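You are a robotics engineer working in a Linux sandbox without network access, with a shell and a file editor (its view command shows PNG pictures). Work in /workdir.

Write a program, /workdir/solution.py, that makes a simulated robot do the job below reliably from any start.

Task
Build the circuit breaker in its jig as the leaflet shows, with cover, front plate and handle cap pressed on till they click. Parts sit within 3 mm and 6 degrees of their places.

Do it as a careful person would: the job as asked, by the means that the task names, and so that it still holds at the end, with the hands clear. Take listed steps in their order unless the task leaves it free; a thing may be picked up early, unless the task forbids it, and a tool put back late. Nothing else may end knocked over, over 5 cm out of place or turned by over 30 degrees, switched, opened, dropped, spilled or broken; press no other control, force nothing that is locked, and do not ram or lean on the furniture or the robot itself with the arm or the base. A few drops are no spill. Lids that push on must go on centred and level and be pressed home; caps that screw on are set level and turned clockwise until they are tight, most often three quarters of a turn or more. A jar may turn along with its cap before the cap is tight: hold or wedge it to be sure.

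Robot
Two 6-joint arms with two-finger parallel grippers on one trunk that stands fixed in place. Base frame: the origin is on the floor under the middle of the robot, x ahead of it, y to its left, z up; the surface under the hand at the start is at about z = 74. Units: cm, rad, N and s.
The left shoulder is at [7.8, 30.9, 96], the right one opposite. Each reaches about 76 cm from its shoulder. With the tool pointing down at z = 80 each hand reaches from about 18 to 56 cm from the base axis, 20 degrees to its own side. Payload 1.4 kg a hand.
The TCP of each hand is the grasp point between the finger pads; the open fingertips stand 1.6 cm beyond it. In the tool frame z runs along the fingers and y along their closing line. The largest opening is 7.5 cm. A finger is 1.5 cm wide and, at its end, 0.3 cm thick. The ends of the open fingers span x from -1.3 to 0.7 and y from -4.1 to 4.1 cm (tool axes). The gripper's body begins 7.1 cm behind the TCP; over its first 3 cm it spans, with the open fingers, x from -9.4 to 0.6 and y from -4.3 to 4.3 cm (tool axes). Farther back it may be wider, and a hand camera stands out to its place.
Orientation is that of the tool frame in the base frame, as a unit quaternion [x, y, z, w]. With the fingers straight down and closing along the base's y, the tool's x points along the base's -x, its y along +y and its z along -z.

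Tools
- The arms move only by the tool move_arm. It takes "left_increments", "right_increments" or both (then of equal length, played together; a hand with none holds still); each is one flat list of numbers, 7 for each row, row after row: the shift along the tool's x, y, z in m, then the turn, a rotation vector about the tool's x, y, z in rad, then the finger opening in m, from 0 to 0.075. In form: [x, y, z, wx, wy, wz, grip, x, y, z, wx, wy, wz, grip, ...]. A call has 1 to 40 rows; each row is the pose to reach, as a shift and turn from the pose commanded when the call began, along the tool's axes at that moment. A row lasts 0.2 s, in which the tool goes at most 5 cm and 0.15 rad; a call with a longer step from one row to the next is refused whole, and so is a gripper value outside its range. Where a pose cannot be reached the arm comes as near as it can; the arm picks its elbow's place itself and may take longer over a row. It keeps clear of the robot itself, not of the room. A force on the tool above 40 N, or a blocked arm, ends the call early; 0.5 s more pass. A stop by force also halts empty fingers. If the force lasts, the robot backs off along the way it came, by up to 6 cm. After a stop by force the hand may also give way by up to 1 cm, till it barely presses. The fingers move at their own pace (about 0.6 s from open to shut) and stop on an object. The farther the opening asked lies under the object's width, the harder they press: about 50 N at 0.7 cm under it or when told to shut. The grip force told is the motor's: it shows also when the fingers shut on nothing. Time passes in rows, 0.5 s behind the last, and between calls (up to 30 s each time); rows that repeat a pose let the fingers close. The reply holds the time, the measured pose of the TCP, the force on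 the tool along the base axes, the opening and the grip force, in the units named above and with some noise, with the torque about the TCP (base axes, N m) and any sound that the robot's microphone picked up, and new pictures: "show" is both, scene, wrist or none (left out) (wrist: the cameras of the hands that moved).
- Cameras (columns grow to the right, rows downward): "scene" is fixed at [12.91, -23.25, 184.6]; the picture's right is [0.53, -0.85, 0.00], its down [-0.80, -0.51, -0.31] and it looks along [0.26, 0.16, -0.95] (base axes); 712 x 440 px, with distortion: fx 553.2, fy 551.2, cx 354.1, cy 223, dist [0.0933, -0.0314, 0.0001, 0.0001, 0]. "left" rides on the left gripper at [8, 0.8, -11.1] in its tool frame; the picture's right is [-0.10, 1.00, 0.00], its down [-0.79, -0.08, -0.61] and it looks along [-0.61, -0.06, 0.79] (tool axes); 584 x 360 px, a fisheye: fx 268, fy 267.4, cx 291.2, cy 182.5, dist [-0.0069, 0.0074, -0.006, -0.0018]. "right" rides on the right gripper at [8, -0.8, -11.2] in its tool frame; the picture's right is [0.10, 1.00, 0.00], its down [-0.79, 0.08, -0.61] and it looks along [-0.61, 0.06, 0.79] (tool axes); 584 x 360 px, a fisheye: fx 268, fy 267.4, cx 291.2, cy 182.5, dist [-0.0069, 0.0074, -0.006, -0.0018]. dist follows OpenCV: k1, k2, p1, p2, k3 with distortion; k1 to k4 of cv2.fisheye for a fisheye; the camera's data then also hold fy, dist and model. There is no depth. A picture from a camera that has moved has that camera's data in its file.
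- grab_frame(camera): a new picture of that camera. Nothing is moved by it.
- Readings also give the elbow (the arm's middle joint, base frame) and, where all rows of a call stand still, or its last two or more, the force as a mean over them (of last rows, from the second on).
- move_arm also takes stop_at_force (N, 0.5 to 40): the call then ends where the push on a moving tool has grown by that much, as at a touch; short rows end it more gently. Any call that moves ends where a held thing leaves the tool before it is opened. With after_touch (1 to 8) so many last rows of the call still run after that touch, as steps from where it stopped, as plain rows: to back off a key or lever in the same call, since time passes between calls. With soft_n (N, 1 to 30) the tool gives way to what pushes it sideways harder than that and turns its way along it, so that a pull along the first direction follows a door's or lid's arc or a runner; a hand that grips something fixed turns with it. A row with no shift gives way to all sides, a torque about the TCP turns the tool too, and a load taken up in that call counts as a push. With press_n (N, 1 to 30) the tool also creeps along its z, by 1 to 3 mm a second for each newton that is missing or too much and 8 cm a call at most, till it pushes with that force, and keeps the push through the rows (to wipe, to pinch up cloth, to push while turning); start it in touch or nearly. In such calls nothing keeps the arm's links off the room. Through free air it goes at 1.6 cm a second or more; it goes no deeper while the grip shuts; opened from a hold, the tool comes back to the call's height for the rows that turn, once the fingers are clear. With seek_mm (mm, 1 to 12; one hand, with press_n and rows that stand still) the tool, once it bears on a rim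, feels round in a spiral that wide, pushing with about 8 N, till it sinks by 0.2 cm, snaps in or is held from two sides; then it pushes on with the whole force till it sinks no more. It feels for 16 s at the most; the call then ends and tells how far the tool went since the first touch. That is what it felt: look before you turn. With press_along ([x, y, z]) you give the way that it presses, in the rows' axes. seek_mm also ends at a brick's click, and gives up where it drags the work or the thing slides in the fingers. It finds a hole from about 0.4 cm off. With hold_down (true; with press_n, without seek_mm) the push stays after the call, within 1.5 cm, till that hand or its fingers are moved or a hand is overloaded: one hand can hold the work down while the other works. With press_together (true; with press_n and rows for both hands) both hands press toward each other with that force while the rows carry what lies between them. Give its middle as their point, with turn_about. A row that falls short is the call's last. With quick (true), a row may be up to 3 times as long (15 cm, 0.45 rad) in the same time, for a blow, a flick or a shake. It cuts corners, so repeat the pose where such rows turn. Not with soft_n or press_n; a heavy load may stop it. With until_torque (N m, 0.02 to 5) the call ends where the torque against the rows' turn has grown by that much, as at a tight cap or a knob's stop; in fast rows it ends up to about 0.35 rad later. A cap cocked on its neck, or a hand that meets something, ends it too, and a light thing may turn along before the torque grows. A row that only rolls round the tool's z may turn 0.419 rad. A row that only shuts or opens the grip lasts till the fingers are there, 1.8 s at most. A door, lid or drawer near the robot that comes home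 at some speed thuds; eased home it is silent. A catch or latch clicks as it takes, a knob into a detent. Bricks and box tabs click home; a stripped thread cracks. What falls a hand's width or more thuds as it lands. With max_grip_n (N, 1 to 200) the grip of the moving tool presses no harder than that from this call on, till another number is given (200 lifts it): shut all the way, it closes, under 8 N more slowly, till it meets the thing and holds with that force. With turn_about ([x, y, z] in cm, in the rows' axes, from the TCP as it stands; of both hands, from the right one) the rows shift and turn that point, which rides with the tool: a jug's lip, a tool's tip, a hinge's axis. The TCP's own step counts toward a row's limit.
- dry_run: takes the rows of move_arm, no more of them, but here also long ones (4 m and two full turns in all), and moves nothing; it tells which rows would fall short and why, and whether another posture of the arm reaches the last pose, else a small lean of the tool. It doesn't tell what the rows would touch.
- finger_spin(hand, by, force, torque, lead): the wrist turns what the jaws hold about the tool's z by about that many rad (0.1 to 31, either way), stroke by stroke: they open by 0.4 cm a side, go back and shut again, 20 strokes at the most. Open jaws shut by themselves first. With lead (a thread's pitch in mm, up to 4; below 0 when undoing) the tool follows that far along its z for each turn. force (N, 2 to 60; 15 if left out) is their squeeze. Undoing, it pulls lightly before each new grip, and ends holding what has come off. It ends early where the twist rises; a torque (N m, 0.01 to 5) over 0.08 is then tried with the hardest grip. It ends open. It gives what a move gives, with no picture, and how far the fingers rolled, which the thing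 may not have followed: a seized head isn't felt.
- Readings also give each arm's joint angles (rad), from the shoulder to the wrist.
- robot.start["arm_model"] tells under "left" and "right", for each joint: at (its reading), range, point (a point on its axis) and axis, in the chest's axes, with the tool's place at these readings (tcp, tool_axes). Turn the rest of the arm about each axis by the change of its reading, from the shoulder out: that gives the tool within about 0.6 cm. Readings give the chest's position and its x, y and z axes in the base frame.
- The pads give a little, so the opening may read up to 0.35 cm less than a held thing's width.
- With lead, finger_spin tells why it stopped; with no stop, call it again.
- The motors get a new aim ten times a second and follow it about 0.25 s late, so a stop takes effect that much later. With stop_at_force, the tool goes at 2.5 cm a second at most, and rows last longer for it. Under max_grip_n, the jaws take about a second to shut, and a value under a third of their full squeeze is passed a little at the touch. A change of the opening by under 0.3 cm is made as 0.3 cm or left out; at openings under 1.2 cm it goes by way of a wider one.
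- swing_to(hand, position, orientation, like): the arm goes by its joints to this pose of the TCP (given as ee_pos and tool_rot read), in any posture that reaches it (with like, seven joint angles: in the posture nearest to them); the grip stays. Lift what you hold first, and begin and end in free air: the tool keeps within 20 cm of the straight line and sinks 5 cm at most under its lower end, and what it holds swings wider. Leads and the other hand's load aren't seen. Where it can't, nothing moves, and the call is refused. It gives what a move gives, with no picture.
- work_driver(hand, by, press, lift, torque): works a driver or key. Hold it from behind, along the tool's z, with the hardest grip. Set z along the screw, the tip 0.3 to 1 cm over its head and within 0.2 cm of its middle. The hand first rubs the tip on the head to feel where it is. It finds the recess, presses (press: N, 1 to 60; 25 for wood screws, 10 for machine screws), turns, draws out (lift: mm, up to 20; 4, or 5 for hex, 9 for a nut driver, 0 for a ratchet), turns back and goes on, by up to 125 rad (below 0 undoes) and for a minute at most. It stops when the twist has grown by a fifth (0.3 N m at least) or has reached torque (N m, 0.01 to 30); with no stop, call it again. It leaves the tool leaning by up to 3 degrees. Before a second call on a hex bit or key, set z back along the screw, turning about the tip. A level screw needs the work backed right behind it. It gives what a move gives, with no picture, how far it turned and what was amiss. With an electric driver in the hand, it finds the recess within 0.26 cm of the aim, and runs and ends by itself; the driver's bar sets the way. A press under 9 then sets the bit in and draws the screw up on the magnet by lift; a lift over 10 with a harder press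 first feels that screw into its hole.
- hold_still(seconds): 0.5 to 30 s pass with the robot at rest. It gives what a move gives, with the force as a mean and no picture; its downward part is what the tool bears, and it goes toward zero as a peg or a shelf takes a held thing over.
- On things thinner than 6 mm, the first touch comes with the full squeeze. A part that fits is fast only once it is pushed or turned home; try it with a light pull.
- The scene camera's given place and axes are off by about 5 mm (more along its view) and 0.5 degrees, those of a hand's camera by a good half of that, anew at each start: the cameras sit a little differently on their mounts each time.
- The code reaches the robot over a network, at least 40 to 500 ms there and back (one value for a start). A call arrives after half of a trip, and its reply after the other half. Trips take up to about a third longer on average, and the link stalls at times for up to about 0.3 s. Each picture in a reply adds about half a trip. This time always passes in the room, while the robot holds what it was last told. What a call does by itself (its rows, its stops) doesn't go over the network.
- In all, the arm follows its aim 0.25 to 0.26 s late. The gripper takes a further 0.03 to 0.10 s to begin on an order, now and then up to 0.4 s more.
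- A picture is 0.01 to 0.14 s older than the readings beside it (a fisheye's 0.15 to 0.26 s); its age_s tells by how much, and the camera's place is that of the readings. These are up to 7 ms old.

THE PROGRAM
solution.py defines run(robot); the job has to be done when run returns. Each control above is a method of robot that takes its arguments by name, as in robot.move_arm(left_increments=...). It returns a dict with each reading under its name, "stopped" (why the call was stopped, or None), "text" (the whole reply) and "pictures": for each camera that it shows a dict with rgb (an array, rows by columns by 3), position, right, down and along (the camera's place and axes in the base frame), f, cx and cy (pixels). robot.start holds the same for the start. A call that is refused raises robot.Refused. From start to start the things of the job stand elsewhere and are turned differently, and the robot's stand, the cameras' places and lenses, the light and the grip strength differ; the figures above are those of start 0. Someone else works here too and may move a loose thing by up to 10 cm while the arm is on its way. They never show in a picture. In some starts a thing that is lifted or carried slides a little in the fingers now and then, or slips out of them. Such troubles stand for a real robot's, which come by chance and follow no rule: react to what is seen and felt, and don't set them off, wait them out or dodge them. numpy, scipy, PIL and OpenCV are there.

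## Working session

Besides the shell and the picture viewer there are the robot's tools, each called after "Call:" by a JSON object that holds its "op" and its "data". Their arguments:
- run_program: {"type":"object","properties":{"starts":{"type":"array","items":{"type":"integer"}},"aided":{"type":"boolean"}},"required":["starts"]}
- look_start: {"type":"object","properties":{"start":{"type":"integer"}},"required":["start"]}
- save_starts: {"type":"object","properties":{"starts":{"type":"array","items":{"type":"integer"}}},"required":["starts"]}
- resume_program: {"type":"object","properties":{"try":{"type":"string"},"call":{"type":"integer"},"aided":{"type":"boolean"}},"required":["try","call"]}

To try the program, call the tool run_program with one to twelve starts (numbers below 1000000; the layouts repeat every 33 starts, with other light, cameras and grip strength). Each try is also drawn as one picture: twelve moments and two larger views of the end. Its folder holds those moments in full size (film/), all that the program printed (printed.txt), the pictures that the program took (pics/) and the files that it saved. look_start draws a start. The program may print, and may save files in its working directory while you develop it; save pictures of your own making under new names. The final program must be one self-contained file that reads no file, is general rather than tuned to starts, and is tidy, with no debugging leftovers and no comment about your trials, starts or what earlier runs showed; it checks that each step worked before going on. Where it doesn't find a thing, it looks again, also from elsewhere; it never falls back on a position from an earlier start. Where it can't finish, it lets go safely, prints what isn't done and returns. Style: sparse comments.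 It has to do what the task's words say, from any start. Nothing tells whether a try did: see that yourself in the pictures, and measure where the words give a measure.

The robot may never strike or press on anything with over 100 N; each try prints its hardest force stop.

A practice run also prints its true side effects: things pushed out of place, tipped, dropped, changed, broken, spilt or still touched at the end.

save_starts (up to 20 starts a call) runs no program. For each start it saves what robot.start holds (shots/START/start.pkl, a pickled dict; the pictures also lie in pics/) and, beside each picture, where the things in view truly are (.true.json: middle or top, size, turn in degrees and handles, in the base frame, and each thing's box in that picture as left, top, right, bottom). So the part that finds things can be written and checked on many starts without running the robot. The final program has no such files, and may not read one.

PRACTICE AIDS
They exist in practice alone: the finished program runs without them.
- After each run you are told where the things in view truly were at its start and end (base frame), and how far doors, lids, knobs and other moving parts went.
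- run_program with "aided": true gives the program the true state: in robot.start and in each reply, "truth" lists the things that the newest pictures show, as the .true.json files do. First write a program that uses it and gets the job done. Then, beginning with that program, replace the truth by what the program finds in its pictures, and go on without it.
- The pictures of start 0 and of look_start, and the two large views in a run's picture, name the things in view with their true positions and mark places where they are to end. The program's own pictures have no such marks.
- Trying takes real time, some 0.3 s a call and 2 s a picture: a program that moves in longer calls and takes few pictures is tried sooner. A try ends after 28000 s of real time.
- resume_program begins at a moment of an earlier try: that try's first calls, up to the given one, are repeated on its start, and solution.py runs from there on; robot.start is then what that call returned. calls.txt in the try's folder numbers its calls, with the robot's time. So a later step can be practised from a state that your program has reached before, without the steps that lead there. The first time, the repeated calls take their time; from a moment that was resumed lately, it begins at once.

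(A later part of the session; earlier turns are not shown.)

```bash
cd /workdir && cat src/k_close.py
```

```text
# ---------------------------------------------------------------- close looks

def line_of_sight(view, fit):
    sight = apply(fit.place, fit.focus) - view.place[:3, 3]
    return sight / norm(sight)


def levelled(view, fit, thing, doubt=0.04):
    """How far to move a fit along its line of sight towards the thing's height: a part's size tells its distance poorly."""
    focus, sight = apply(fit.place, fit.focus), line_of_sight(view, fit)
    back = norm(focus - view.place[:3, 3]) * swell(thing.kind, sight)
    rise = apply(thing.place, fit.focus)[2] - focus[2] - back * sight[2]
    return sight * (back + rise * sight[2] / (sight[2] ** 2 + doubt + (tilt(view.tool @ DOWN) / 45) ** 2))


def sight(world, view, thing, place, reach):
    """The thing near that place, as a close picture shows it: (score, fit)."""
    shape, hidden = thing.kind.shape, world.scene(view, [thing])
    middle = pose(apply(place, shape.centre))
    poses = [middle @ turn(EZ, a) @ inv(middle) @ place for a in (0, -10, 10, -20, 20)[:1 if thing.kind is RACK else 5]]
    likeness, guess = search(view, shape, poses, reach, hidden)[0]
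    fit = Fit(view, [(shape, place)] + hidden, (2, 2, 0.25, 0.004, 0.004, 0.3), (6, 4, 3, 2, 2, 2), guess=guess)
    say('   sight %.2f+%.2f' % (likeness, fit.score), (fit.place - place)[:3, 3], '%.1f' % heading(fit.place @ inv(place)))
    return likeness + fit.score, fit


def confirm(world, view, thing):
    """Corrects the place of a part, and the calibration for this posture, from a close picture. A barrier goes by its slot."""
    thing = thing.host or thing
    fallen = tilt(thing.place) > 5 and thing.kind is not CAP
    if thing.kind is not JIG:
        score, fit = sight(world, view, thing, thing.place, 0.5 if thing.kind is RACK else 1.5)
        if score < (0.7 if fallen or thing.kind in (TOGGLE, RACK) else 1.0):
            raise Trouble('the %s is not where it was' % thing.kind.name, thing.middle)
        place = shifted(fit.place, levelled(view, fit, thing))
        world.move(thing, shifted(place, EZ * (thing.place - place)[2, 3]))
        if fit.score < 0.6 or fallen:
            return
        world.sightings.append(Sighting(view, thing, fit))
    fit = Fit(view, world.case(view), (0.6, 0.6, 0.4, 0.008, 0.008, 0.02), (8, 6, 4, 3, 2, 2))
    if fit.score > 0.65 and fit.seen > 150:
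        world.sightings.append(Sighting(view, world.jig, fit))
    before, place = view.tool, thing.place  # dev
    world.solve()
    view.arm.locate(view)
    say('   solved', (view.tool - before)[:3, 3], (thing.place - place)[:3, 3])


def intruder(world, view, point, radius, own=None):
    """Whether something that is not known stands near a point."""
    spots = [spot for spot in blobs(world, [view], 3.5) if norm((spot - point)[:2]) < radius]
    return any(not own or cv2.pointPolygonTest(footprint(own), tuple(spot[:2]), True) < -1 for spot in spots)


def lettering(view, kind, place):
    """How well the top of a part matches its label, read upright."""
    text, width = kind.label
    ink = cv2.putText(np.zeros((120, 300), np.uint8), text, (20, 90), cv2.FONT_HERSHEY_SIMPLEX, 3, 255, 13)
    x, y, w, h = cv2.boundingRect(ink)
    ink = cv2.resize(ink[y:y + h, x:x + w], (int(width / 0.04), 15), interpolation=cv2.INTER_AREA)
    ink = cv2.GaussianBlur(np.pad(ink, 3).astype(np.float32), (0, 0), 1.2)
    x, y = np.meshgrid(np.arange(0.6, -0.61, -0.04), np.arange(1, -1.01, -0.04), indexing='ij')
    top = np.stack([x, y, 0 * x + kind.shape.hi[2]], -1)
    seen = view.sample(view.pixels(apply(place, top)).reshape(*x.shape, 2))[..., 0]
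    return np.abs(cv2.matchTemplate(seen, ink, cv2.TM_CCOEFF_NORMED)).max()


def ridge(profile):
    return profile - np.maximum(np.minimum.accumulate(profile), np.minimum.accumulate(profile[::-1])[::-1])


def cap_signs(world, view, thing):
    """How much a picture speaks for each way round of the cap: its top has a white line, its foot the socket."""
    x, y = np.meshgrid(np.linspace(-0.5, 0.5, 21), np.linspace(-0.75, 0.75, 11), indexing='ij')
    eye, signs = view.place[:3, 3], np.zeros(4)
    for k, place in enumerate(thing.place @ CAP.twins):
        points = apply(place, np.c_[x.ravel(), y.ravel(), np.full(x.size, CAP.shape.hi[2])])
        far = np.linalg.norm(points - eye, axis=1)
        rays = (points - eye) / far[:, None]
        facing = -rays.mean(0) @ place[:3, 2]
        if facing > 0.3 and (cast(world.scene(view, [thing]), eye, rays)[0] < far).mean() < 0.1:
            red, green, _ = np.moveaxis(view.sample(view.pixels(points).reshape(*x.shape, 2)), -1, 0)
            pale, middle = green[:, 1:-1].mean(1) / (red[:, 1:-1].mean(1) + 1), red[7:14].mean(0)
            hollow = 1 - middle[4:7].mean() / (min(middle[:2].mean(), middle[-2:].mean()) + 1)
            if ridge(pale).max() > 0.15:
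                signs[k] += 2.5
            elif hollow > 0.11:
                signs[k - 2] += min(7 * hollow, 2.5)
            elif facing > 0.45:
                signs[[k, k - 2]] -= 0.5
    return signs


def spine_step(world, view, thing, place):
    """How much a picture speaks for a barrier lying that way round: the step of its spine shows as a thin line."""
    x, z = np.meshgrid(np.arange(-2.56, -1.3, 0.04), np.arange(0.5, 5.2, 0.2))
    eye = view.place[:3, 3]
    ahead = apply(inv(place), eye) - (-1.96, 0, 2.8)
    points = apply(place, np.stack([x, 0 * x + 0.14 * np.sign(ahead[1]), z], -1)).reshape(-1, 3)
    far, uv = np.linalg.norm(points - eye, axis=1), view.pixels(points)
    clear = view.inside(uv) & (cast(world.scene(view, [thing]), eye, (points - eye) / far[:, None])[0] > far)
    rows = clear.reshape(x.shape).all(1)
    if rows.sum() < 6 or ahead[0] < 0.2 * norm(ahead) or abs(ahead[1]) < 0.3 * norm(ahead):
        return 0
    light = np.median(np.log(view.sample(uv.reshape(*x.shape, 2)).sum(2)[rows] + 30), 0)
    return np.clip(max(ridge(light)[6:-8].max(), ridge(-light)[6:-8].max()) / 0.04 - 1, -0.5, 1.5)


def top_edge(view, place):
    """How thick the top of a standing barrier shows at its one end, in the middle and at its other end."""
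    x, y = np.meshgrid(np.linspace(-2.6, 2.6, 53), np.linspace(-0.46, 0.46, 47), indexing='ij')
    light = view.sample(view.pixels(apply(place, np.stack([x, y, 0 * x + 5.6], -1))).reshape(*x.shape, 2))[..., ::2].sum(2)
    slopes = [np.gradient(zone.mean(0)) for zone in (light[:5], light[12:-12], light[-5:])]
    return np.array([(slope[23:].argmin() + 23 - slope[:23].argmax()) * 0.02 for slope in slopes])


def flattened(kind, place):
    """The nearest place in which the part rests on the table."""
    rest = kind.rests[rest_of(kind, place)]
    level = turn(EZ, heading(place @ inv(rest))) @ rest
    return shifted(level, (apply(place, kind.balance) - apply(level, kind.balance)) * (1, 1, 0) + EZ * TABLE)


def find_spine(world, views, thing):
    """The place of a stray barrier, with its spine where the pictures show it."""
    facing, level = thing.place[:3, 1], max(thing.place @ BARRIER.twins, key=lambda t: t[2, 2])
    places = [free_fit(world, [view], BARRIER, level, (0.4, 0.4, 0.2, 0.03, 0.03, 0.03), [thing]).place for view in views]
    evidence = np.sum([[spine_step(world, view, thing, way) for way in place @ BARRIER.twins] for view, place in zip(views, places)], 0)
    say('   spine', evidence)
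    if level[2, 2] > 0.8:
        thick = np.median([top_edge(view, place) for view, place in zip(views, places)], 0) - 0.3
        evidence = np.maximum(evidence, 0) / 2 + thick @ np.array([(20, 6, -6, 0), (-14, 14, -14, 0), (-6, 6, 20, 0)]) - (2, 3, 2, 0)
        say('   top', thick, evidence)
    place = level @ BARRIER.twins[evidence.argmax()]
    return max(place, place @ CAPSIZE, key=lambda t: t[:3, 1] @ facing + 2 * t[2, 2])


def examine_stray(world, thing):
    """Finds anew, from near by, how a part lies that may have fallen or be propped on something."""
    kind, middle, views = thing.kind, thing.middle, []
    for arm, bearing in itertools.product(world.nearest_arms(middle), (0, 45, -45, 90, -90, 130, -130)):
        if len(views) < 5:
            views += clearest(world, world.look(arm, middle, 17, 0, 20, bearing), middle, 2, [thing])
    world.things.remove(thing)
    relief, options = world.relief(world.all(RACK) + world.all(BARRIER)), []
    for fit in sorted(stray_fits(world, views, kind, np.r_[middle[:2], TABLE], 5), key=lambda f: -f.score * f.seen):
        flat = flattened(kind, fit.place)
        place = flat if kind is not BARRIER and np.abs(apply(flat - fit.place, kind.shape.points)[:, 2]).max() < 0.5 else fit.place
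        if len(options) < 6 and plausible(world, relief, kind, place) and not any(alike(kind, place, t, 0.5, 0.2) for _, t in options):
            options.append((2 * fit.score if kind is BARRIER else judge(world, Thing(kind, place), views, 0.4)[0], place))
    if kind is not BARRIER:
        options.append((judge(world, thing, views, 0.6)[0] + 0.1 if views else 1, thing.place))
    say('   astray', kind.name, *['%.2f %s %s |' % (s, apply(t, kind.shape.centre), t[2, :3]) for s, t in options])
    score, place = max(options[:1] if kind is BARRIER else options, key=lambda option: option[0], default=(0, None))
    if score < 0.8:
        raise Trouble('the %s is not where it was' % kind.name, middle)
    world.things.append(thing)
    world.move(thing, as_before(kind, place, thing.place))
    if kind is BARRIER:
        thing.local = find_spine(world, views, thing)
    thing.astray, thing.sure = False, kind is BARRIER or kind.twins is None


def examine(world, thing):
    """Settles which way round a part stands that looks much the same when turned."""
    kind, evidence = thing.kind, np.zeros(len(thing.kind.twins))
    for arm, bearing in itertools.product(world.nearest_arms(thing.middle), (0, 90, -90, 45, -45, 130, -130)):
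        views = world.look(arm, thing.middle, 16, 0, 25 if kind is CAP else 10, bearing)
        for view in clearest(world, views, thing.middle, kind.shape.radius, [thing]):
            if kind is TOGGLE:
                scores = np.array([sight(world, view, thing, way, 1.5)[0] for way in thing.place @ kind.twins])
                if scores.max() < 0.65:
                    raise Trouble('the %s is not where it was' % kind.name, thing.middle)
                evidence += 8 * scores
                continue
            confirm(world, view, thing)
            if kind is CAP:
                evidence += cap_signs(world, view, thing)
            else:
                evidence += [10 * lettering(view, kind, way) for way in thing.place @ kind.twins]
        say('   examine', kind.name, evidence)
        if np.diff(np.sort(evidence))[-1] > 1:
            break
    world.move(thing, thing.place @ kind.twins[evidence.argmax()])
    thing.sure = True


def look_again(world, spot, sought):
    """Forgets the loose parts round a spot that are no longer there, and finds them anew."""
    spot, views = np.r_[spot[:2], TABLE], []
    for arm, (far, lean, bearing) in itertools.product(world.nearest_arms(spot), ((30, 0, 0), (26, 10, 60), (26, 10, -60))):
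        if len(views) < 3:
            views += world.look(arm, spot, far, 0, lean, bearing)
    spots = [spot]
    for thing in [t for t in world.things if t.kind in ORDER and t.host is not world.jig and (t.kind is sought or not t.host)]:
        seeing = clearest(world, views, thing.middle, thing.kind.shape.radius, [thing])[:3]
        if seeing and norm(thing.middle - spot) < 18:
            score, fits = judge(world, thing, seeing, 1.0)
            say('   still there?', thing.kind.name, thing.middle, '%.2f' % score, np.array([fit.score for fit in fits]))
            if max(fit.score for fit in fits) < 0.4 if thing.host else score < 1.0 or norm((thing.middle - spot)[:2]) < 1:
                world.things.remove(thing)
                spots += [thing.middle] * (norm((thing.middle - spot)[:2]) > 4)
    detect_missing(world, views, spots, sought)


def look_everywhere(world, sought):
    """Looks over the whole table for what is missing, from other places each time."""
    views = [view for arm in world.arms for spot in SURVEY[arm.side]
             for view in world.look(arm, np.r_[spot + DICE.uniform(-5, 5, 2), TABLE], 28, DICE.uniform(-40, 40))]
    views += [view for arm in world.arms for view in world.look(arm, world.jig.middle, 26, 0, 15, DICE.uniform(-60, 60))]
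    detect_missing(world, views, [world.jig.middle + EX * x for x in (-5, 5)], sought)


def texture(view):
    detail = np.log(view.rgb + 15)
    detail -= cv2.GaussianBlur(detail, (0, 0), 2.5)
    return detail / np.sqrt(cv2.GaussianBlur((detail ** 2).sum(2), (0, 0), 4) + 0.002)[..., None]


class Held(Thing):
    """A part in the fingers; its place is given in the tool's frame.

    vague, deep: how much less sure that is than after a plain grip, all round and along the camera's line of sight.
    """

    def __init__(self, world, arm, thing, guess):
        super().__init__(thing.kind, guess)
        self.width, self.troubles, ahead = arm.opening, 0, apply(guess, thing.kind.shape.centre) - arm.eye[:3, 3]
        self.vague, self.deep = 1, 2.5 if thing.kind is BARRIER else 1 + (tilt(arm.tool @ DOWN) / 40) ** 2
        self.bias, self.sight = ahead * swell(thing.kind, arm.tool[:3, :3] @ ahead), ahead / norm(ahead)
        if thing.kind is not BARRIER:
            view = arm.picture()
            fit = self.fit(world, view, (0.4, 0.05, 0.3, 0.003, 0.006, 0.006), view.tool)
            self.bias = levelled(view, fit, thing, 0.35) @ view.tool[:3, :3]
            change = untwist(inv(guess) @ shifted(inv(view.tool) @ fit.place, self.bias))
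            self.local = guess @ twist(change * np.clip(fit.score / 0.3 - 1, 0, 1))
            self.remember(view, fit)
            off = untwist(self.local @ inv(guess))  # dev
            say('   held %.2f' % fit.score, off[:3], np.degrees(off[3:]), 'bias %.2f' % self.bias[2])

    def shown(self, view):
        return self.kind.shape, view.tool @ shifted(self.local, -self.bias)

    def fit(self, world, view, spread, frame, guess=None):
        return Fit(view, [self.shown(view)] + world.scene(view, [self]), spread, (8, 6, 4, 3, 2, 2), frame, guess)

    def remember(self, view, fit):
        window = np.stack(np.meshgrid(np.arange(120, 460), np.arange(60, 330)), -1)
        which = cast([self.shown(view), (hand(round(view.opening, 1)), view.tool)], view.place[:3, 3], view.rays(window))[3]
        part, fingers = (cv2.dilate(np.float32(which == k).reshape(window.shape[:2]), np.ones((n, n))) for k, n in ((0, 3), (1, 5)))
        self.mask = part * (1 - fingers)
        self.look = texture(view)[60:330, 120:460] * self.mask[..., None]
        self.score, self.sight = fit.score, line_of_sight(view, fit) @ view.tool[:3, :3]

    def still(self, view):
        """Whether the part shows on the very pixels that it did."""
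        now = texture(view)[35:355, 114:466]
        scale = (self.look ** 2).sum() * cv2.matchTemplate((now ** 2).sum(2), self.mask, cv2.TM_CCORR)
        match = cv2.matchTemplate(now, self.look, cv2.TM_CCORR) / np.sqrt(np.maximum(scale, 1e-6))
        say('   still %.2f of %.2f' % (match[24:27, 5:8].max(), match.max()))
        return match[24:27, 5:8].max() >= max(match.max(), 0.35)

    def slid(self, world, view):
        """Whether the part has slid in the fingers; if so, its place follows."""
        if self.kind is BARRIER or self.still(view):
            return False
        shape, across = self.kind.shape, np.cross(view.tool[:3, 1], EZ)
        upright = pose(view.tool[:3, 3], np.c_[across / norm(across), view.tool[:3, 1], np.cross(across / norm(across), view.tool[:3, 1])])
        fit = self.fit(world, view, (0.1, 0.03, 0.4, 0.003, 0.02, 0.006), upright)
        if fit.score < 0.75 * self.score:
            poses = [view.tool @ turn(EY, a) @ self.local for a in (0, -10, 10, -20, 20, -35, 35)]
            others = [self.fit(world, view, (1, 0.03, 1, 0.003, 0.5, 0.006), upright, guess)
                      for _, guess in search(view, shape, poses, 1.5, world.scene(view, [self]))[:3]]
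            fit = max([fit] + [other for other in others if other.score > fit.score + 0.15], key=lambda f: f.score)
        seen = shifted(inv(view.tool) @ fit.place, self.bias)
        moved = np.sqrt((np.cross(apply(seen, shape.marks) - apply(self.local, shape.marks), self.sight) ** 2).sum(1).mean())
        off = untwist(seen @ inv(self.local))  # dev
        say('   hand %.2f' % fit.score, off[:3], np.degrees(off[3:]), 'moved %.2f' % moved)
        if fit.score < 0.4 or moved < 0.1:
            return False
        self.local, self.vague = seen, 1.6
        self.remember(view, fit)
        return True


def side_viewpoint(world, arm, tool, goal):
    """From where the other hand sees a place in the jig from the side, well clear of this one."""
    other, point = world.other(arm), apply(world.jig.place @ goal, EZ * 5)
    (x, y, _), way = point - other.chain.base, -EY * np.sign(other.chain.base[1])
    across, taken = 90 * way[1] - np.degrees(np.arctan2(y, x)), cKDTree(apply(tool, HAND_POINTS))
    for far, lean, share in itertools.product((26, 31, 36, 41), (35, 25), (0.7, 0.4, 1, 0.2)):
        t = world.viewpoint(other, point, far, 0, lean, across * share)
        if t is not None and extent(t[None], other.grip, way) + extent(tool[None], arm.grip, -way) < 0:
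            if taken.query(apply(t, np.vstack([HAND_POINTS, finger_points(other.grip)])))[0].min() > 8:
                return t


def side_view(world, arm, goal):
    """The other hand's picture of a place in the jig, if it gets one."""
    other, viewpoint = world.other(arm), side_viewpoint(world, arm, arm.tool, goal)
    if viewpoint is None:
        world.park(other)
        return None
    if norm((other.tool - viewpoint)[:3, 3]) > 2:
        world.drive(other, viewpoint)
    view = other.picture()
    view.beside = [(hand(round(arm.opening, 1)), arm.tool)]
    return view


def find_square(view, place, hidden, reach, angles, cell=0.05):
    """A barrier shows as a plain square, whatever lies behind it. Gives (score, its shift and turn in its own plane)."""
    shape, eye, slack, found = BARRIER.shape, view.place[:3, 3], int(reach / cell), []
    middle = place @ pose(shape.centre)
    face = 0.14 * np.sign(apply(inv(middle), eye)[1])
    wide, high = np.rint(np.ptp(shape.points, axis=0)[::2] / cell).astype(int) + 1
    x, z = np.meshgrid(*[(np.arange(n + 2 * slack) - (n - 1) / 2 - slack) * cell for n in (wide, high)])
    sides, ends, inner = np.zeros((3, high, wide), np.float32)
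    sides[:, [0, -1]], ends[[0, -1]], inner[5:-5, 5:-5] = 1, 1, -0.06
    for angle in np.radians(angles):
        points = apply(middle @ twist(np.r_[0, face, 0, 0, angle, 0]), np.stack([x, 0 * x, z], -1))
        rays = (points - eye)[::4, ::4]
        far = np.linalg.norm(rays, axis=2)
        clear = cast(hidden, eye, (rays / far[..., None]).reshape(-1, 3))[0].reshape(far.shape) > far - 0.1
        clear = cv2.resize(cv2.erode(clear.astype(np.float32), np.ones((5, 5))), x.shape[::-1])
        if not (clear[np.hypot(x, z) < 2] > 0.5).any():
            continue
        seen = np.log(view.sample(view.pixels(points).reshape(*x.shape, 2)) + 15)
        dz, dx = (np.linalg.norm(d, axis=2) / cell for d in np.gradient(seen, axis=(0, 1)))
        unlike = np.linalg.norm(seen - np.median(seen[(np.hypot(x, z) < 2) & (clear > 0.5)], axis=0), axis=2)
        total = sum(cv2.matchTemplate(np.float32(np.tanh(m) * clear), t, cv2.TM_CCORR)
                    for m, t in ((dx / 0.8, sides), (dz / 0.8, ends), (np.maximum(unlike / 0.2 - 1, 0), inner)))
        row, col = np.unravel_index(total.argmax(), total.shape)
        length = ((sides + ends) * clear[row:row + high, col:col + wide]).sum()
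        shift = rot(EY * angle) @ (np.array([col - slack, 0, row - slack]) * cell)
        found.append((total.max(), total.max() / max(length, 100), np.r_[shift, 0, angle, 0]))
    return max(found, key=lambda f: f[0], default=(0, 0, np.zeros(6)))[1:]


def measure_held(world, arm, view, goal, seat, least):
    """Corrects the place of a part in the fingers by how the side view shows it over its seat. Gives whether it has."""
    held, middle = arm.held, pose(arm.held.kind.shape.centre)
    place, hidden = find_seat(world, view, held.kind, goal) @ inv(seat) @ arm.tool @ held.place, world.scene(view)
    if held.kind is BARRIER:
        score, change = find_square(view, place, hidden, 0.8, np.arange(-6, 6.1, 0.5))
        if score < 0.5 or np.abs(change[[0, 2, 4]] / (0.8, 0.8, 0.1)).max() > 0.9:
            change = find_square(view, place, hidden, 2.2, np.arange(-36, 37, 2), 0.1)[1]
            score, more = find_square(view, place @ middle @ twist(change) @ inv(middle), hidden, 0.3, np.arange(-2, 2.1, 0.5))
            change = untwist(twist(change) @ twist(more))
    else:
        fit = Fit(view, [(held.kind.shape, place)] + hidden, (0.4, 0.1, 0.2, 0.003, 0.02, 0.006), (8, 6, 4, 3, 2, 2))
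        score, change = fit.score - 0.1, untwist(inv(place @ middle) @ fit.place @ middle) * (1, 0, 0.5, 0, 1, 0)
    say('   side %.2f' % score, change[:3], np.degrees(change[3:]))
    if score < 0.45 or norm(change * (1, 1, 0.5, 0, 2.8, 0)) < least:
        return False
    held.local, held.deep = held.local @ middle @ twist(change) @ inv(middle), 0.6
    held.bias = held.bias + held.local[:3, :3] @ change[:3]
    return True


def barrier_sits(world, view, thing):
    seat = find_seat(world, view, BARRIER, thing.local)
    score, off = find_square(view, seat, world.scene(view, [thing]), 1.2, np.arange(-12, 12.1))
    say('   side sits %.2f' % score, off[:3], np.degrees(off[3:]))
    return score > 0.3 and norm(off[:3]) < 0.35 and abs(off[4]) < 0.1


def find_seat(world, view, kind, goal):
    """Where the picture puts a place in the jig."""
    jig, reaches, shapes = world.jig, (6, 4, 3, 2, 2, 2), world.case(view)
    frame = pose((jig.place @ goal)[:3, 3])
    fit = Fit(view, shapes, (0.3, 0.3, 0.2, 0.004, 0.004, 0.008), reaches, frame)
    for step in (0.5, 1, 1.5):
        if fit.score < 0.66 - step / 8 and fit.seen > 80:
            fit = max([fit] + [Fit(view, shapes, (0.6, 0.6, 0.3, 0.006, 0.006, 0.012), reaches, frame, shifted(jig.place, step * d))
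                               for d in (EX, -EX, EY, -EY)], key=lambda f: f.score * (f.seen > 80))
    if fit.score > 0.65 and fit.seen > 80:
        world.sightings.append(Sighting(view, jig, fit))
    place = fit.place if fit.score > 0.4 and fit.seen > 40 else jig.place
    off = untwist(inv(goal) @ inv(jig.place) @ fit.place @ goal)  # dev
    say('   jig %.2f %d' % (fit.score, fit.seen), off[:3], np.degrees(off[3:]))
    for host in world.all(kind.host):
        shapes = [(host.kind.shape, place @ host.local)] + world.scene(view, [host])
        fit = Fit(view, shapes, (0.06, 0.06, 0.002, 0.0002, 0.0002, 0.01), reaches[2:])
        off = untwist(inv(place @ host.kind.seats[0]) @ fit.place)  # dev
        say('   host %.2f %d' % (fit.score, fit.seen), off[:3], np.degrees(off[3:]))
        place = (fit.place if fit.score > 0.4 else place @ host.local) @ inv(host.kind.seats[0])
    return place @ goal


def whereabouts(world, views, thing):
    """Whether these pictures together show a part in its seat, and where in the jig, if at all. No more are taken than needed."""
    shape, middle, place, weight, pull = thing.kind.shape, pose(thing.kind.shape.centre), None, 0, 0
    play = np.diag([0.1, 0.1, 0.06, *[0.035 if thing.kind is BARRIER else 0.012] * 2, 0.03]) ** 2
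    least = 0.57 if thing.kind is SPLITTER else 0.45  # back to front, half of its edges still fit
    for view in views:
        seat, hidden = find_seat(world, view, thing.kind, thing.seat), world.scene(view, [thing])
        fit = Fit(view, [(shape, seat)] + hidden, (0.3, 0.3, 0.3, 0.05, 0.05, 0.05), (8, 6, 4, 3, 2, 2))
        if fit.score < least and fit.seen > 20:
            poses = [seat @ middle @ turn(axis, a) @ inv(middle) for axis in (EX, EY, EZ) for a in (-16, -6, 6, 16)]
            fits = [Fit(view, [(shape, seat)] + hidden, (1, 1, 1, 0.2, 0.2, 0.2), (6, 4, 3, 2, 2, 2), guess=guess)
                    for _, guess in search(view, shape, poses, 2.5, known=hidden)[:3]]
            fit = max([fit] + [f for f in fits if f.seen > 20 and norm(apply(f.place - seat, shape.centre)[:2]) < 2], key=lambda f: f.score)
        say('   sits %.2f %d' % (fit.score, fit.seen))
        if fit.score > least:
            sighting, to_middle = Sighting(view, thing, fit), adjoint(inv(middle))
            sure = np.linalg.inv(to_middle @ np.linalg.inv(sighting.white.T @ sighting.white) @ to_middle.T + play / 2)
            weight, pull = weight + sure, pull + sure @ to_middle @ (untwist(inv(seat) @ view.place @ inv(sighting.back)) + sighting.pull)
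            off = np.linalg.solve(weight, pull)
            misfit = off @ np.linalg.solve(np.linalg.inv(weight) + play / 2, off)
            say('   off', off[:3], np.degrees(off[3:]), 'misfit %.1f' % misfit)
            if misfit < 12:
                return True, thing.seat @ twist(np.clip(off, -0.12, 0.12) * (1, 1, 0, 0, 0, 1))
            place = thing.seat @ middle @ twist(off) @ inv(middle)
    return place is not None and norm(off[:3]) < 0.2 and norm(off[3:]) < 0.07, place


def views_round(world, arms, thing):
    for arm, bearing in itertools.product(arms, (0, 70, -70)):
        views = world.look(arm, thing.middle, 20, 0, 20, bearing)
        yield from clearest(world, views, thing.middle + EZ * thing.kind.shape.centre[2], 1, [thing])


def sits(world, arm, thing):
    """The whereabouts of a part that this hand has let go, as seen from over it or else from farther off."""
    side = thing.kind is BARRIER and side_view(world, arm, thing.local)
    if side and barrier_sits(world, side, thing):
        return True, thing.local
    return whereabouts(world, itertools.chain([] if side else [arm.picture()], views_round(world, [arm], thing)), thing)


def recheck(world, thing):
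    """Finds out whether a part is home or lies near its seat; if it is not to be seen there, it is forgotten."""
    home, place = whereabouts(world, views_round(world, world.nearest_arms(thing.middle), thing), thing)
    if place is None:
        world.things.remove(thing)
        raise Trouble('the %s is not in its place' % thing.kind.name, thing.middle)
    thing.home, thing.astray, thing.local = home and not thing.kind.clicks, not home and thing.kind is not BARRIER, place


def check_neighbours(world, arm):
    """Casts doubt on the parts that were fitted before and no longer show where they should."""
    view = arm.latest
    jig = find_seat(world, view, JIG, np.eye(4))
    for thing in [t for t in world.things[:-1] if t.host is world.jig]:
        fit = Fit(view, [(thing.kind.shape, jig @ thing.local)] + world.scene(view, [thing]),
                  (0.1, 0.1, 0.03, 0.003, 0.003, 0.02), (4, 3, 2, 2))
        if fit.seen > 60 and fit.score < 0.3:
            say('   GONE?', thing.kind.name, thing.local[:3, 3], '%.2f %d' % (fit.score, fit.seen))
            thing.home = None
```

```bash
cd /workdir && cat src/l_work.py
```

```text
# ---------------------------------------------------------------- taking and putting down

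def stand_off(world, plan):
    arm, tool, relief = plan.arm, plan.thing.place @ plan.grasp, world.relief()
    arm.grip = plan.opening
    top = shifted(tool, EZ * (relief.headroom(arm, tool) + 0.7))
    for back in (3, 1.5, 0):
        way = np.array([shifted(top, -tool[:3, 2] * s) for s in np.linspace(0, back, 4)])
        if arm.room(way).min() > 0 and relief.air(arm, way).min() > 0.5:
            break
    return way[-1]


def grab(world, plan):
    arm, thing = plan.arm, plan.thing
    tool, high = thing.place @ plan.grasp, np.inf
    for allowed in (0.3, 0.35, 0.5, 0.6):
        arm.stroke(tool, world.relief().headroom(arm, tool))
        off = untwist(inv(tool) @ arm.tool)  # dev
        say('   at', off[:3], np.degrees(off[3:]), arm.force)
        before, high = high, arm.tool[2, 3] - tool[2, 3]
        down = high < max(0.7, before - 0.25) and norm(arm.learn(0.7, 0.7)) < allowed
        if down or high > max(0.7, before - 0.25):
            break
    if not down:
        raise Trouble('the fingers do not get down round the %s' % thing.kind.name, thing.middle)
    if plan.grasps is PINCHES:
        arm.lower(shifted(tool, -EZ), 1)
    arm.set_grip(0)
    say('   grip %.2f of %.2f' % (arm.opening, plan.width))
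    leans = thing.kind is not BARRIER and abs((thing.place @ plan.shut)[2, 1]) > 0.15
    if not max(plan.width - 0.4, plan.width / 3) < arm.opening < (plan.opening - 0.15 if leans else plan.span + 0.3):
        arm.release(plan.opening)
        raise Trouble('the fingers missed the %s' % thing.kind.name, thing.middle)
    world.things.remove(thing)
    for other in filter(is_stray, world.things):
        other.astray |= norm(other.middle - thing.middle) < 8
    arm.held = Held(world, arm, thing, inv(plan.shut @ twist(untwist(inv(tool) @ arm.tool) * (1, 0, 1, 0, 1, 0))))
    crooked = arm.opening >= plan.span + 0.3
    arm.held.astray = crooked or thing.kind is BARRIER or isinstance(plan.grasps, Makeshifts) or has_toppled(thing)
    if crooked:
        raise Trouble('the %s is held by its corners' % thing.kind.name)


def fetch(world, plan, wary):
    arm, thing = plan.arm, plan.thing
    near = stand_off(world, plan)
    world.travel(arm, shifted(near, EZ * 2), plan.opening)
    arm.rehearse(near)
    if is_stray(thing) or type(plan.grasps) is Makeshifts:
        return grab(world, plan)
    view = arm.picture()
    confirm(world, view, thing)
    signs = cap_signs(world, view, thing) if thing.kind is CAP else [0]
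    if signs[0] < max(signs) - 0.4:
        thing.sure = False
        raise Trouble('the handle cap lies another way round')
    if wary and intruder(world, view, (thing.place @ plan.grasp)[:3, 3], 7, thing):
        raise Trouble('something stands next to the %s' % thing.kind.name, thing.middle)
    tight = plan.drop or thing.kind is BARRIER and plan.drop == 0
    lean = min(tilt(near @ DOWN) / 40, 1.1) ** 2 if tight else 0  # a leaning hand tends to take a part too deep
    plan.grasp = plan.grasp @ pose(EZ * -arm.overshoot * lean)
    grab(world, plan)
    arm.overshoot = np.clip(arm.overshoot + 0.6 * lean * (inv(plan.shut) - arm.held.place)[2, 3], 0, 0.45)


def hand_over(world, plan):
    """Each hand comes in from its own side; the one that gives keeps still till the other has hold."""
    giver, onward, taker = plan.arm, plan.onward, plan.onward.arm
    offered, away = plan.goal @ inv(giver.held.place), retreat(giver)
    waiting = shifted(plan.goal @ onward.grasp, EZ * 6 - away)
    world.travel(giver, shifted(offered, away))
    world.drive(taker, waiting, onward.opening)
    giver.slide(offered)
    onward.thing = Thing(BARRIER, giver.tool @ giver.held.place)
    world.things.append(onward.thing)
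    try:
        near = stand_off(world, onward)
        taker.slide(near)
        taker.rehearse(near)
        grab(world, onward)
    except Trouble as trouble:
        world.things.remove(onward.thing)
        taker.slide(shifted(taker.tool, EZ * 3))
        taker.slide(waiting)
        raise Trouble(str(trouble))
    giver.release(giver.opening + 1.6)
    giver.slide(giver.tool @ pose(EZ * -5), 1.5)
    giver.slide(shifted(giver.tool, away))


def let_go(world, arm, place, host=None):
    """Opens the fingers as wide as there is room for and takes the hand up. Gives the part and the pose that it was let go at."""
    held, relief = arm.held, world.relief()
    arm.relax()
    tool = arm.tool
    least = np.clip(relief.gap(tool, held.width + 0.4), 0.05, 0.35) - 0.05
    spreads = list(itertools.takewhile(lambda s: relief.gap(tool, held.width + s + 0.4) > least, np.arange(0.3, 2, 0.2)))
    thing = Thing(held.kind, place, host, True)
    thing.home = True if not host or held.kind.clicks and arm.clicked else None
    world.things.append(thing)
    arm.release(held.width + max(spreads + [0.6]))
    arm.slide(shifted(arm.tool, EZ * (world.relief().headroom(arm, arm.tool) + 1)), 1.2)
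    return thing, tool


def put_down(world, arm, goal, wary):
    held, kind = arm.held, arm.held.kind
    tool = goal @ inv(held.place)
    near = shifted(tool, EZ * (world.relief().headroom(arm, tool) + 2.5))
    world.travel(arm, shifted(near, EZ * 2))
    arm.rehearse(near)
    view = arm.picture()
    held.slid(world, view)
    middle = apply(goal, kind.shape.centre)
    if wary and intruder(world, view, middle, kind.shape.radius + 3):
        raise Trouble('the spot for the %s is not free' % kind.name, middle)
    tool = goal @ inv(held.place)
    if arm.room(tool) < -0.1 or world.relief().gap(tool, held.width) < -0.3:
        tool = shifted(near, -EZ * (apply(near @ held.place, kind.shape.points)[:, 2].min() - TABLE))
    arm.stroke(shifted(tool, -EZ * 0.6), near[2, 3] - tool[2, 3] - 1)
    say('   down', (arm.tool @ held.place - goal)[:3, 3], arm.force)
    if arm.tool[2, 3] > tool[2, 3] + (1.6 if held.astray else 0.7):
        raise Trouble('the spot for the %s is not free' % kind.name, middle)
    thing, _ = let_go(world, arm, flattened(kind, arm.tool @ held.place))
    thing.astray = held.astray


def set_aside(world, arm):
    """Puts what the hand holds on a free spot of the table."""
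    kind, relief, now = arm.held.kind, world.relief(), arm.tool @ arm.held.place
    goals = np.array([shifted(turn(EZ, a), spot) @ pose(-apply(rest, kind.shape.centre) * (1, 1, 0)) @ rest
                      for rest in kind.rests for spot in free_spots(world, kind, relief) for a in range(0, 360, 15)])
    tools = goals @ inv(arm.held.place)
    cost = strain(arm, tools, 4) + np.linalg.norm(tools[:, :3, 3] - arm.tool[:3, 3], axis=1) / 30 + DICE.random(len(tools))
    cost += 9 * np.maximum(0.2 - relief.gap(tools, arm.opening + 1.5), 0) - 4 * goals[:, 2, :3] @ now[2, :3]
    put_down(world, arm, goals[np.argmin(cost)], False)


# ---------------------------------------------------------------- fitting a part in

class Doubt:
    """How far a part may truly be from where it is believed to be, narrowed down by where it comes to rest."""

    SPOTS = np.array(list(itertools.product(np.arange(-0.48, 0.5, 0.04), repeat=2)))

    def __init__(self, sight, vague):
        self.errors = (DICE.standard_t(4, (3000, 3)) * 0.05 + DICE.standard_t(3, (3000, 1)) * 0.1 * sight) * vague
        self.short, self.weights = 0.4 * DICE.random(3000) ** 4, np.ones(3000)

    def passing(self, xy, play, blur):
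        off = np.abs(xy[..., None, :] + self.errors[:, :2])
        return 0.9 / (1 + np.exp(np.minimum((off - play) / blur, 30))).prod(-1)

    def aim(self, gates):
        return self.SPOTS[np.argmax(self.passing(self.SPOTS, gates[:, 1:].min(0), 0.03) @ self.weights)]

    def through(self, rest, gates, lowest, highest):
        """Takes in where the part came to rest; gives the chance that it has passed these guides."""
        z, free, held_up = rest[2] + self.errors[:, 2], 1, 0.003
        for level, *play in gates:
            passes = self.passing(rest[:2], play, 0.02)
            held_up, free = held_up + free * (1 - passes) * np.exp(-0.5 * ((z - level) / 0.1) ** 2), free * passes
        down = free * np.exp(-0.5 * ((z - np.clip(z, lowest, highest + self.short)) / 0.1) ** 2)
        self.weights, chance = self.weights * (held_up + down), self.weights @ down
        return chance / self.weights.sum()


def peck(arm, seat, top, levels, depth):
    """Lowers the held part over its seat to that depth under each level, till it is held up. Gives where it has got to."""
    levels = np.hstack([levels[0]] + [np.linspace(a, b, int((a - b) / (depth + 0.3)) + 2)[1:] for a, b in zip(levels, levels[1:])])
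    for k, z in enumerate(levels):
        tool = shifted(seat @ inv(arm.held.place), EZ * z)
        if k:
            arm.lower(tool, levels[k - 1] - z)
        else:
            arm.stroke(tool, top - z)
            arm.learn(0.3)
        off = untwist(inv(seat) @ arm.tool @ arm.held.place)
        say('   peck', off[:3], np.degrees(off[3:]), '%.2f' % z, arm.force, arm.clicked)
        if off[2] > z + 0.56 * depth:
            break
    return off[:3]


def feel_in(world, plan):
    """Brings the held part down into its seat, a little aside each time that it comes to rest on a rim."""
    arm, held, kind, relief = plan.arm, plan.arm.held, plan.thing.kind, world.relief()
    seat, doubt, lag, arm.clicked = world.jig.place @ plan.goal, None, np.zeros(3), False
    tool = seat @ inv(held.place)
    top = max(relief.headroom(arm, tool), kind.gates[0, 0] + 0.6)
    edge_on = kind is BARRIER or abs(tool[0, :3] @ held.sight) > 0.74
    world.travel(arm, shifted(tool, EZ * (top + 2.3)))
    arm.rehearse(shifted(tool, EZ * (top + 0.3)))
    depth = np.clip(arm.give(seat[:3, 3], 2.5), 0.9, 1.7)

    def hover():
        arm.slide(shifted(arm.tool, EZ * (max(top + 1.5, 5.5) - (arm.tool @ held.place - seat)[2, 3])), 1.5)

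    for attempt in range(24):
        moved = not doubt
        if kind is BARRIER:
            hover()
        if attempt % 3 == 1 or not doubt:
            view = arm.picture()
            seen = find_seat(world, view, kind, plan.goal)
            seat = seat @ twist(untwist(inv(seat) @ seen) / 2) if doubt else seen
            moved |= held.slid(world, view)
        if edge_on and moved and kind is not BARRIER:
            hover()
        if edge_on and moved or kind is BARRIER:
            side = side_view(world, arm, plan.goal)
            moved |= bool(side) and measure_held(world, arm, side, plan.goal, seat, 0 if moved else 0.2)
        if moved:
            tool = world.jig.place @ plan.goal @ inv(held.place)
            doubt = Doubt(held.deep * held.sight @ held.place[:3, :3], held.vague)
            drop = max(0.1 - relief.holding(tool, held.width), 0)
            if drop > max(kind.drop + 0.3, kind.gates[-1, 0] / 2) or arm.room(tool) < -0.1:
                raise Trouble('the %s sits badly in the fingers' % kind.name)
            top = max(relief.headroom(arm, tool), kind.gates[0, 0] + 0.6)
            floor = drop - 0.3 if drop > 0.3 else -depth
            gates = kind.gates[kind.gates[:, 0] > min(floor + 0.25, kind.gates[0, 0] - 0.01)]
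        aim = np.r_[doubt.aim(gates), 0] - lag
        miss = peck(arm, seat @ pose(aim), top, sorted({max(z - depth, floor) for z in (*gates[:, 0], 0)}, reverse=True), depth)
        chance = doubt.through(aim + miss, gates, -9 if drop else 0, max(drop, 0.3 * kind.clicks))
        lag += 0.25 * (np.clip(miss, -0.15, 0.15) - lag) * (1, 1, 0)
        say('   aim', aim[:2], 'through %.2f drop %.2f' % (chance, drop))
        if chance > max(0.9 - 0.1 * attempt, 0.5) or arm.clicked and kind.clicks:
            return
    raise Trouble('the %s does not go in' % kind.name)


def push(world, arm, tool, width, forces):
    """Presses with the fingertips on the top of a part, over where they held it."""
    opening, back = arm.grip, arm.tool
    arm.set_grip(width - 1.1)
    arm.stroke(shifted(tool, -EZ * (world.relief().gap(tool, arm.grip) + 0.4)), 2.4)
    arm.press(apply(arm.tool, (0.1, 0, 1.6)), forces)
    arm.slide(back, 1.2)
    arm.set_grip(opening)


def take_back(world, plan, thing, place, grasp):
    """Takes hold again of a part that lies askew in its seat."""
    again = copy.copy(plan)
    again.thing, again.opening, again.grasp, again.shut = thing, plan.arm.grip, grasp, grasp
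    seat, thing.local = thing.local, place
    try:
        grab(world, again)
    finally:
        thing.local = seat


def settle(world, plan, thing, tool, fussy):
    """Sees to it that a part which was let go at that pose is home."""
    arm, kind, back, opening = plan.arm, thing.kind, plan.arm.tool, plan.arm.grip
    for pushes in range(3):
        home, place = sits(world, arm, thing)
        if home and not kind.clicks:
            thing.local = place
            return
        say('   DOES NOT SIT')
        off = np.full(6, 9) if place is None else np.abs(untwist(inv(thing.local) @ place))
        if (off > (1.2, 1.2, 3, 0.3, 0.3, 0.3)).any():
            raise Trouble('the %s is not in its place' % kind.name)
        if norm(arm.tool - back) > 1:
            world.travel(arm, shifted(back, EZ * 2), opening)
            arm.slide(back)
        if pushes == 2 or off[:2].max() > 0.5:
            break
        push(world, arm, tool, plan.width, FIRM if kind.clicks else (8,))
        if kind.clicks and arm.clicked:
            return
    if fussy:
        take_back(world, plan, thing, place, inv(thing.place) @ tool)
        raise Trouble('the %s does not sit right' % kind.name)
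    world.doubts.append('the %s may not be home' % kind.name)


def insert(world, plan, troubles):
    arm, held, kind, seat = plan.arm, plan.arm.held, plan.thing.kind, world.jig.place @ plan.goal
    try:
        feel_in(world, plan)
    except Trouble:
        if not arm.held and norm((arm.tool @ held.place - seat)[:2, 3]) < 4:
            world.things.append(Thing(kind, plan.goal, world.jig, True))
            world.things[-1].home = None
        if arm.held and troubles > 1 and not world.occupant(COVER, COVER.seats[0]):
            for thing in [t for t in world.things if t.host is world.jig]:  # one of them may be in its way
                thing.home = None
        raise
    if kind.clicks and not arm.clicked:
        arm.press(apply(arm.tool @ held.place, kind.shape.centre), FIRM)
        if not arm.clicked and norm((arm.tool @ held.place - seat)[:3, 3]) > 0.8:
            raise Trouble('the %s does not click' % kind.name)
    say('   end', untwist(inv(seat) @ arm.tool @ held.place)[:3])
    thing, tool = let_go(world, arm, plan.goal, world.jig)
    if not thing.home:
        settle(world, plan, thing, tool, troubles < 6)
        thing.home = True


def empty_hands(world):
    for arm in world.arms:
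        if arm.held:
            set_aside(world, arm)


def next_move(world, kind, seat):
    things = [t for t in world.all(kind) if t.host is not world.jig]
    if not things:
        look_everywhere(world, kind)
        raise Trouble('no %s is to be seen' % kind.name)
    for thing in things:
        if thing.astray:
            examine_stray(world, thing)
        if not thing.sure:
            examine(world, thing)
    plan = plan_move(world, things, seat)
    if np.isinf(plan.cost):
        raise Trouble('the %s cannot be taken hold of where it lies' % kind.name, things[0].middle)
    return plan


def carry_out(world, plan, troubles):
    """Does what is left to do of a plan."""
    if not any(arm.held for arm in world.arms):
        fetch(world, plan, troubles < 2)
    if plan.onward and plan.arm.held:
        hand_over(world, plan)
    plan = plan.onward or plan
    if plan.drop is None:
        put_down(world, plan.arm, plan.goal, troubles < 2)
    else:
        insert(world, plan, troubles)
        if plan.thing.kind in ORDER[:ORDER.index(COVER)]:
            check_neighbours(world, plan.arm)


def put_right(world, troubles):
    """Looks after the parts in the jig that may not be home, and takes out one that is not. Gives that move."""
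    for thing in [t for t in world.things if t.home is None]:
        recheck(world, thing)
    for thing in [t for t in world.things if not t.home] + [t for t in world.loose() if t.kind is not BARRIER and overlap(t, world.jig)]:
        if thing.astray:
            examine_stray(world, thing)
        plan = cheapest(relay(world, thing, rest=rest) for rest in {0, rest_of(thing.kind, thing.place)})
        plan.cost += 9 * (troubles > 2 and troubles % 2)
        if plan.cost > 9:
            plan = cheapest([plan, relay(world, thing, rest=None)])
        if np.isinf(plan.cost):
            world.things.remove(thing)
            raise Trouble('the %s lies askew in the jig, out of reach of the fingers' % thing.kind.name, thing.middle)
        thing.home = None if thing.host else True
        return plan


def advance(world):
    """Brings the next part to its seat, by way of other spots on the table where need be."""
    troubles, spot, plan, left, kind = 0, None, None, len(open_steps(world)), open_steps(world)[0][0]
    for _ in range(26):
        try:
            if spot is not None:
                look_again(world, spot, kind)
                spot = None
            mark(world, troubles)
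            if not any(arm.held and arm.held.kind is BARRIER and arm.held.troubles < 2 for arm in world.arms):
                plan = None
                empty_hands(world)
                world.solve(1)
                plan = put_right(world, troubles)
                if not plan and len(open_steps(world)) < left:
                    return
                plan = plan or next_move(world, *open_steps(world)[0])
            say(plan.thing.kind.name, (plan.onward or plan).goal[:3, 3], describe(world, plan))
            carry_out(world, plan, troubles)
        except Trouble as trouble:
            say('TROUBLE', trouble)
            troubles, spot = troubles + 1, trouble.spot
            if troubles > 11:
                raise
            if plan:
                plan.shun()
            for arm in world.arms:
                if arm.held:
                    arm.held.troubles += 1
    raise Trouble('a part cannot be brought to its place')


def clear_away(world):
    for _ in range(4):
        try:
            empty_hands(world)
            for arm in world.arms:
                world.park(arm)
            return
        except Trouble as trouble:
            print('While clearing away:', trouble)


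def open_steps(world):
    return [(kind, seat) for kind in ORDER for seat in kind.seats if not world.all(JIG) or not world.occupant(kind, seat)]


def run(robot):
    world = World(robot)
    try:
        take_stock(world)
        while open_steps(world):
            advance(world)
    except Trouble as trouble:
        print('Stopped: %s. Not fitted: %s.' % (trouble, ', '.join(kind.name for kind, _ in open_steps(world))))
    clear_away(world)
    if world.doubts:
        print('Not sure: %s.' % '; '.join(world.doubts))
    elif not open_steps(world):
        print('The circuit breaker is built.')
```

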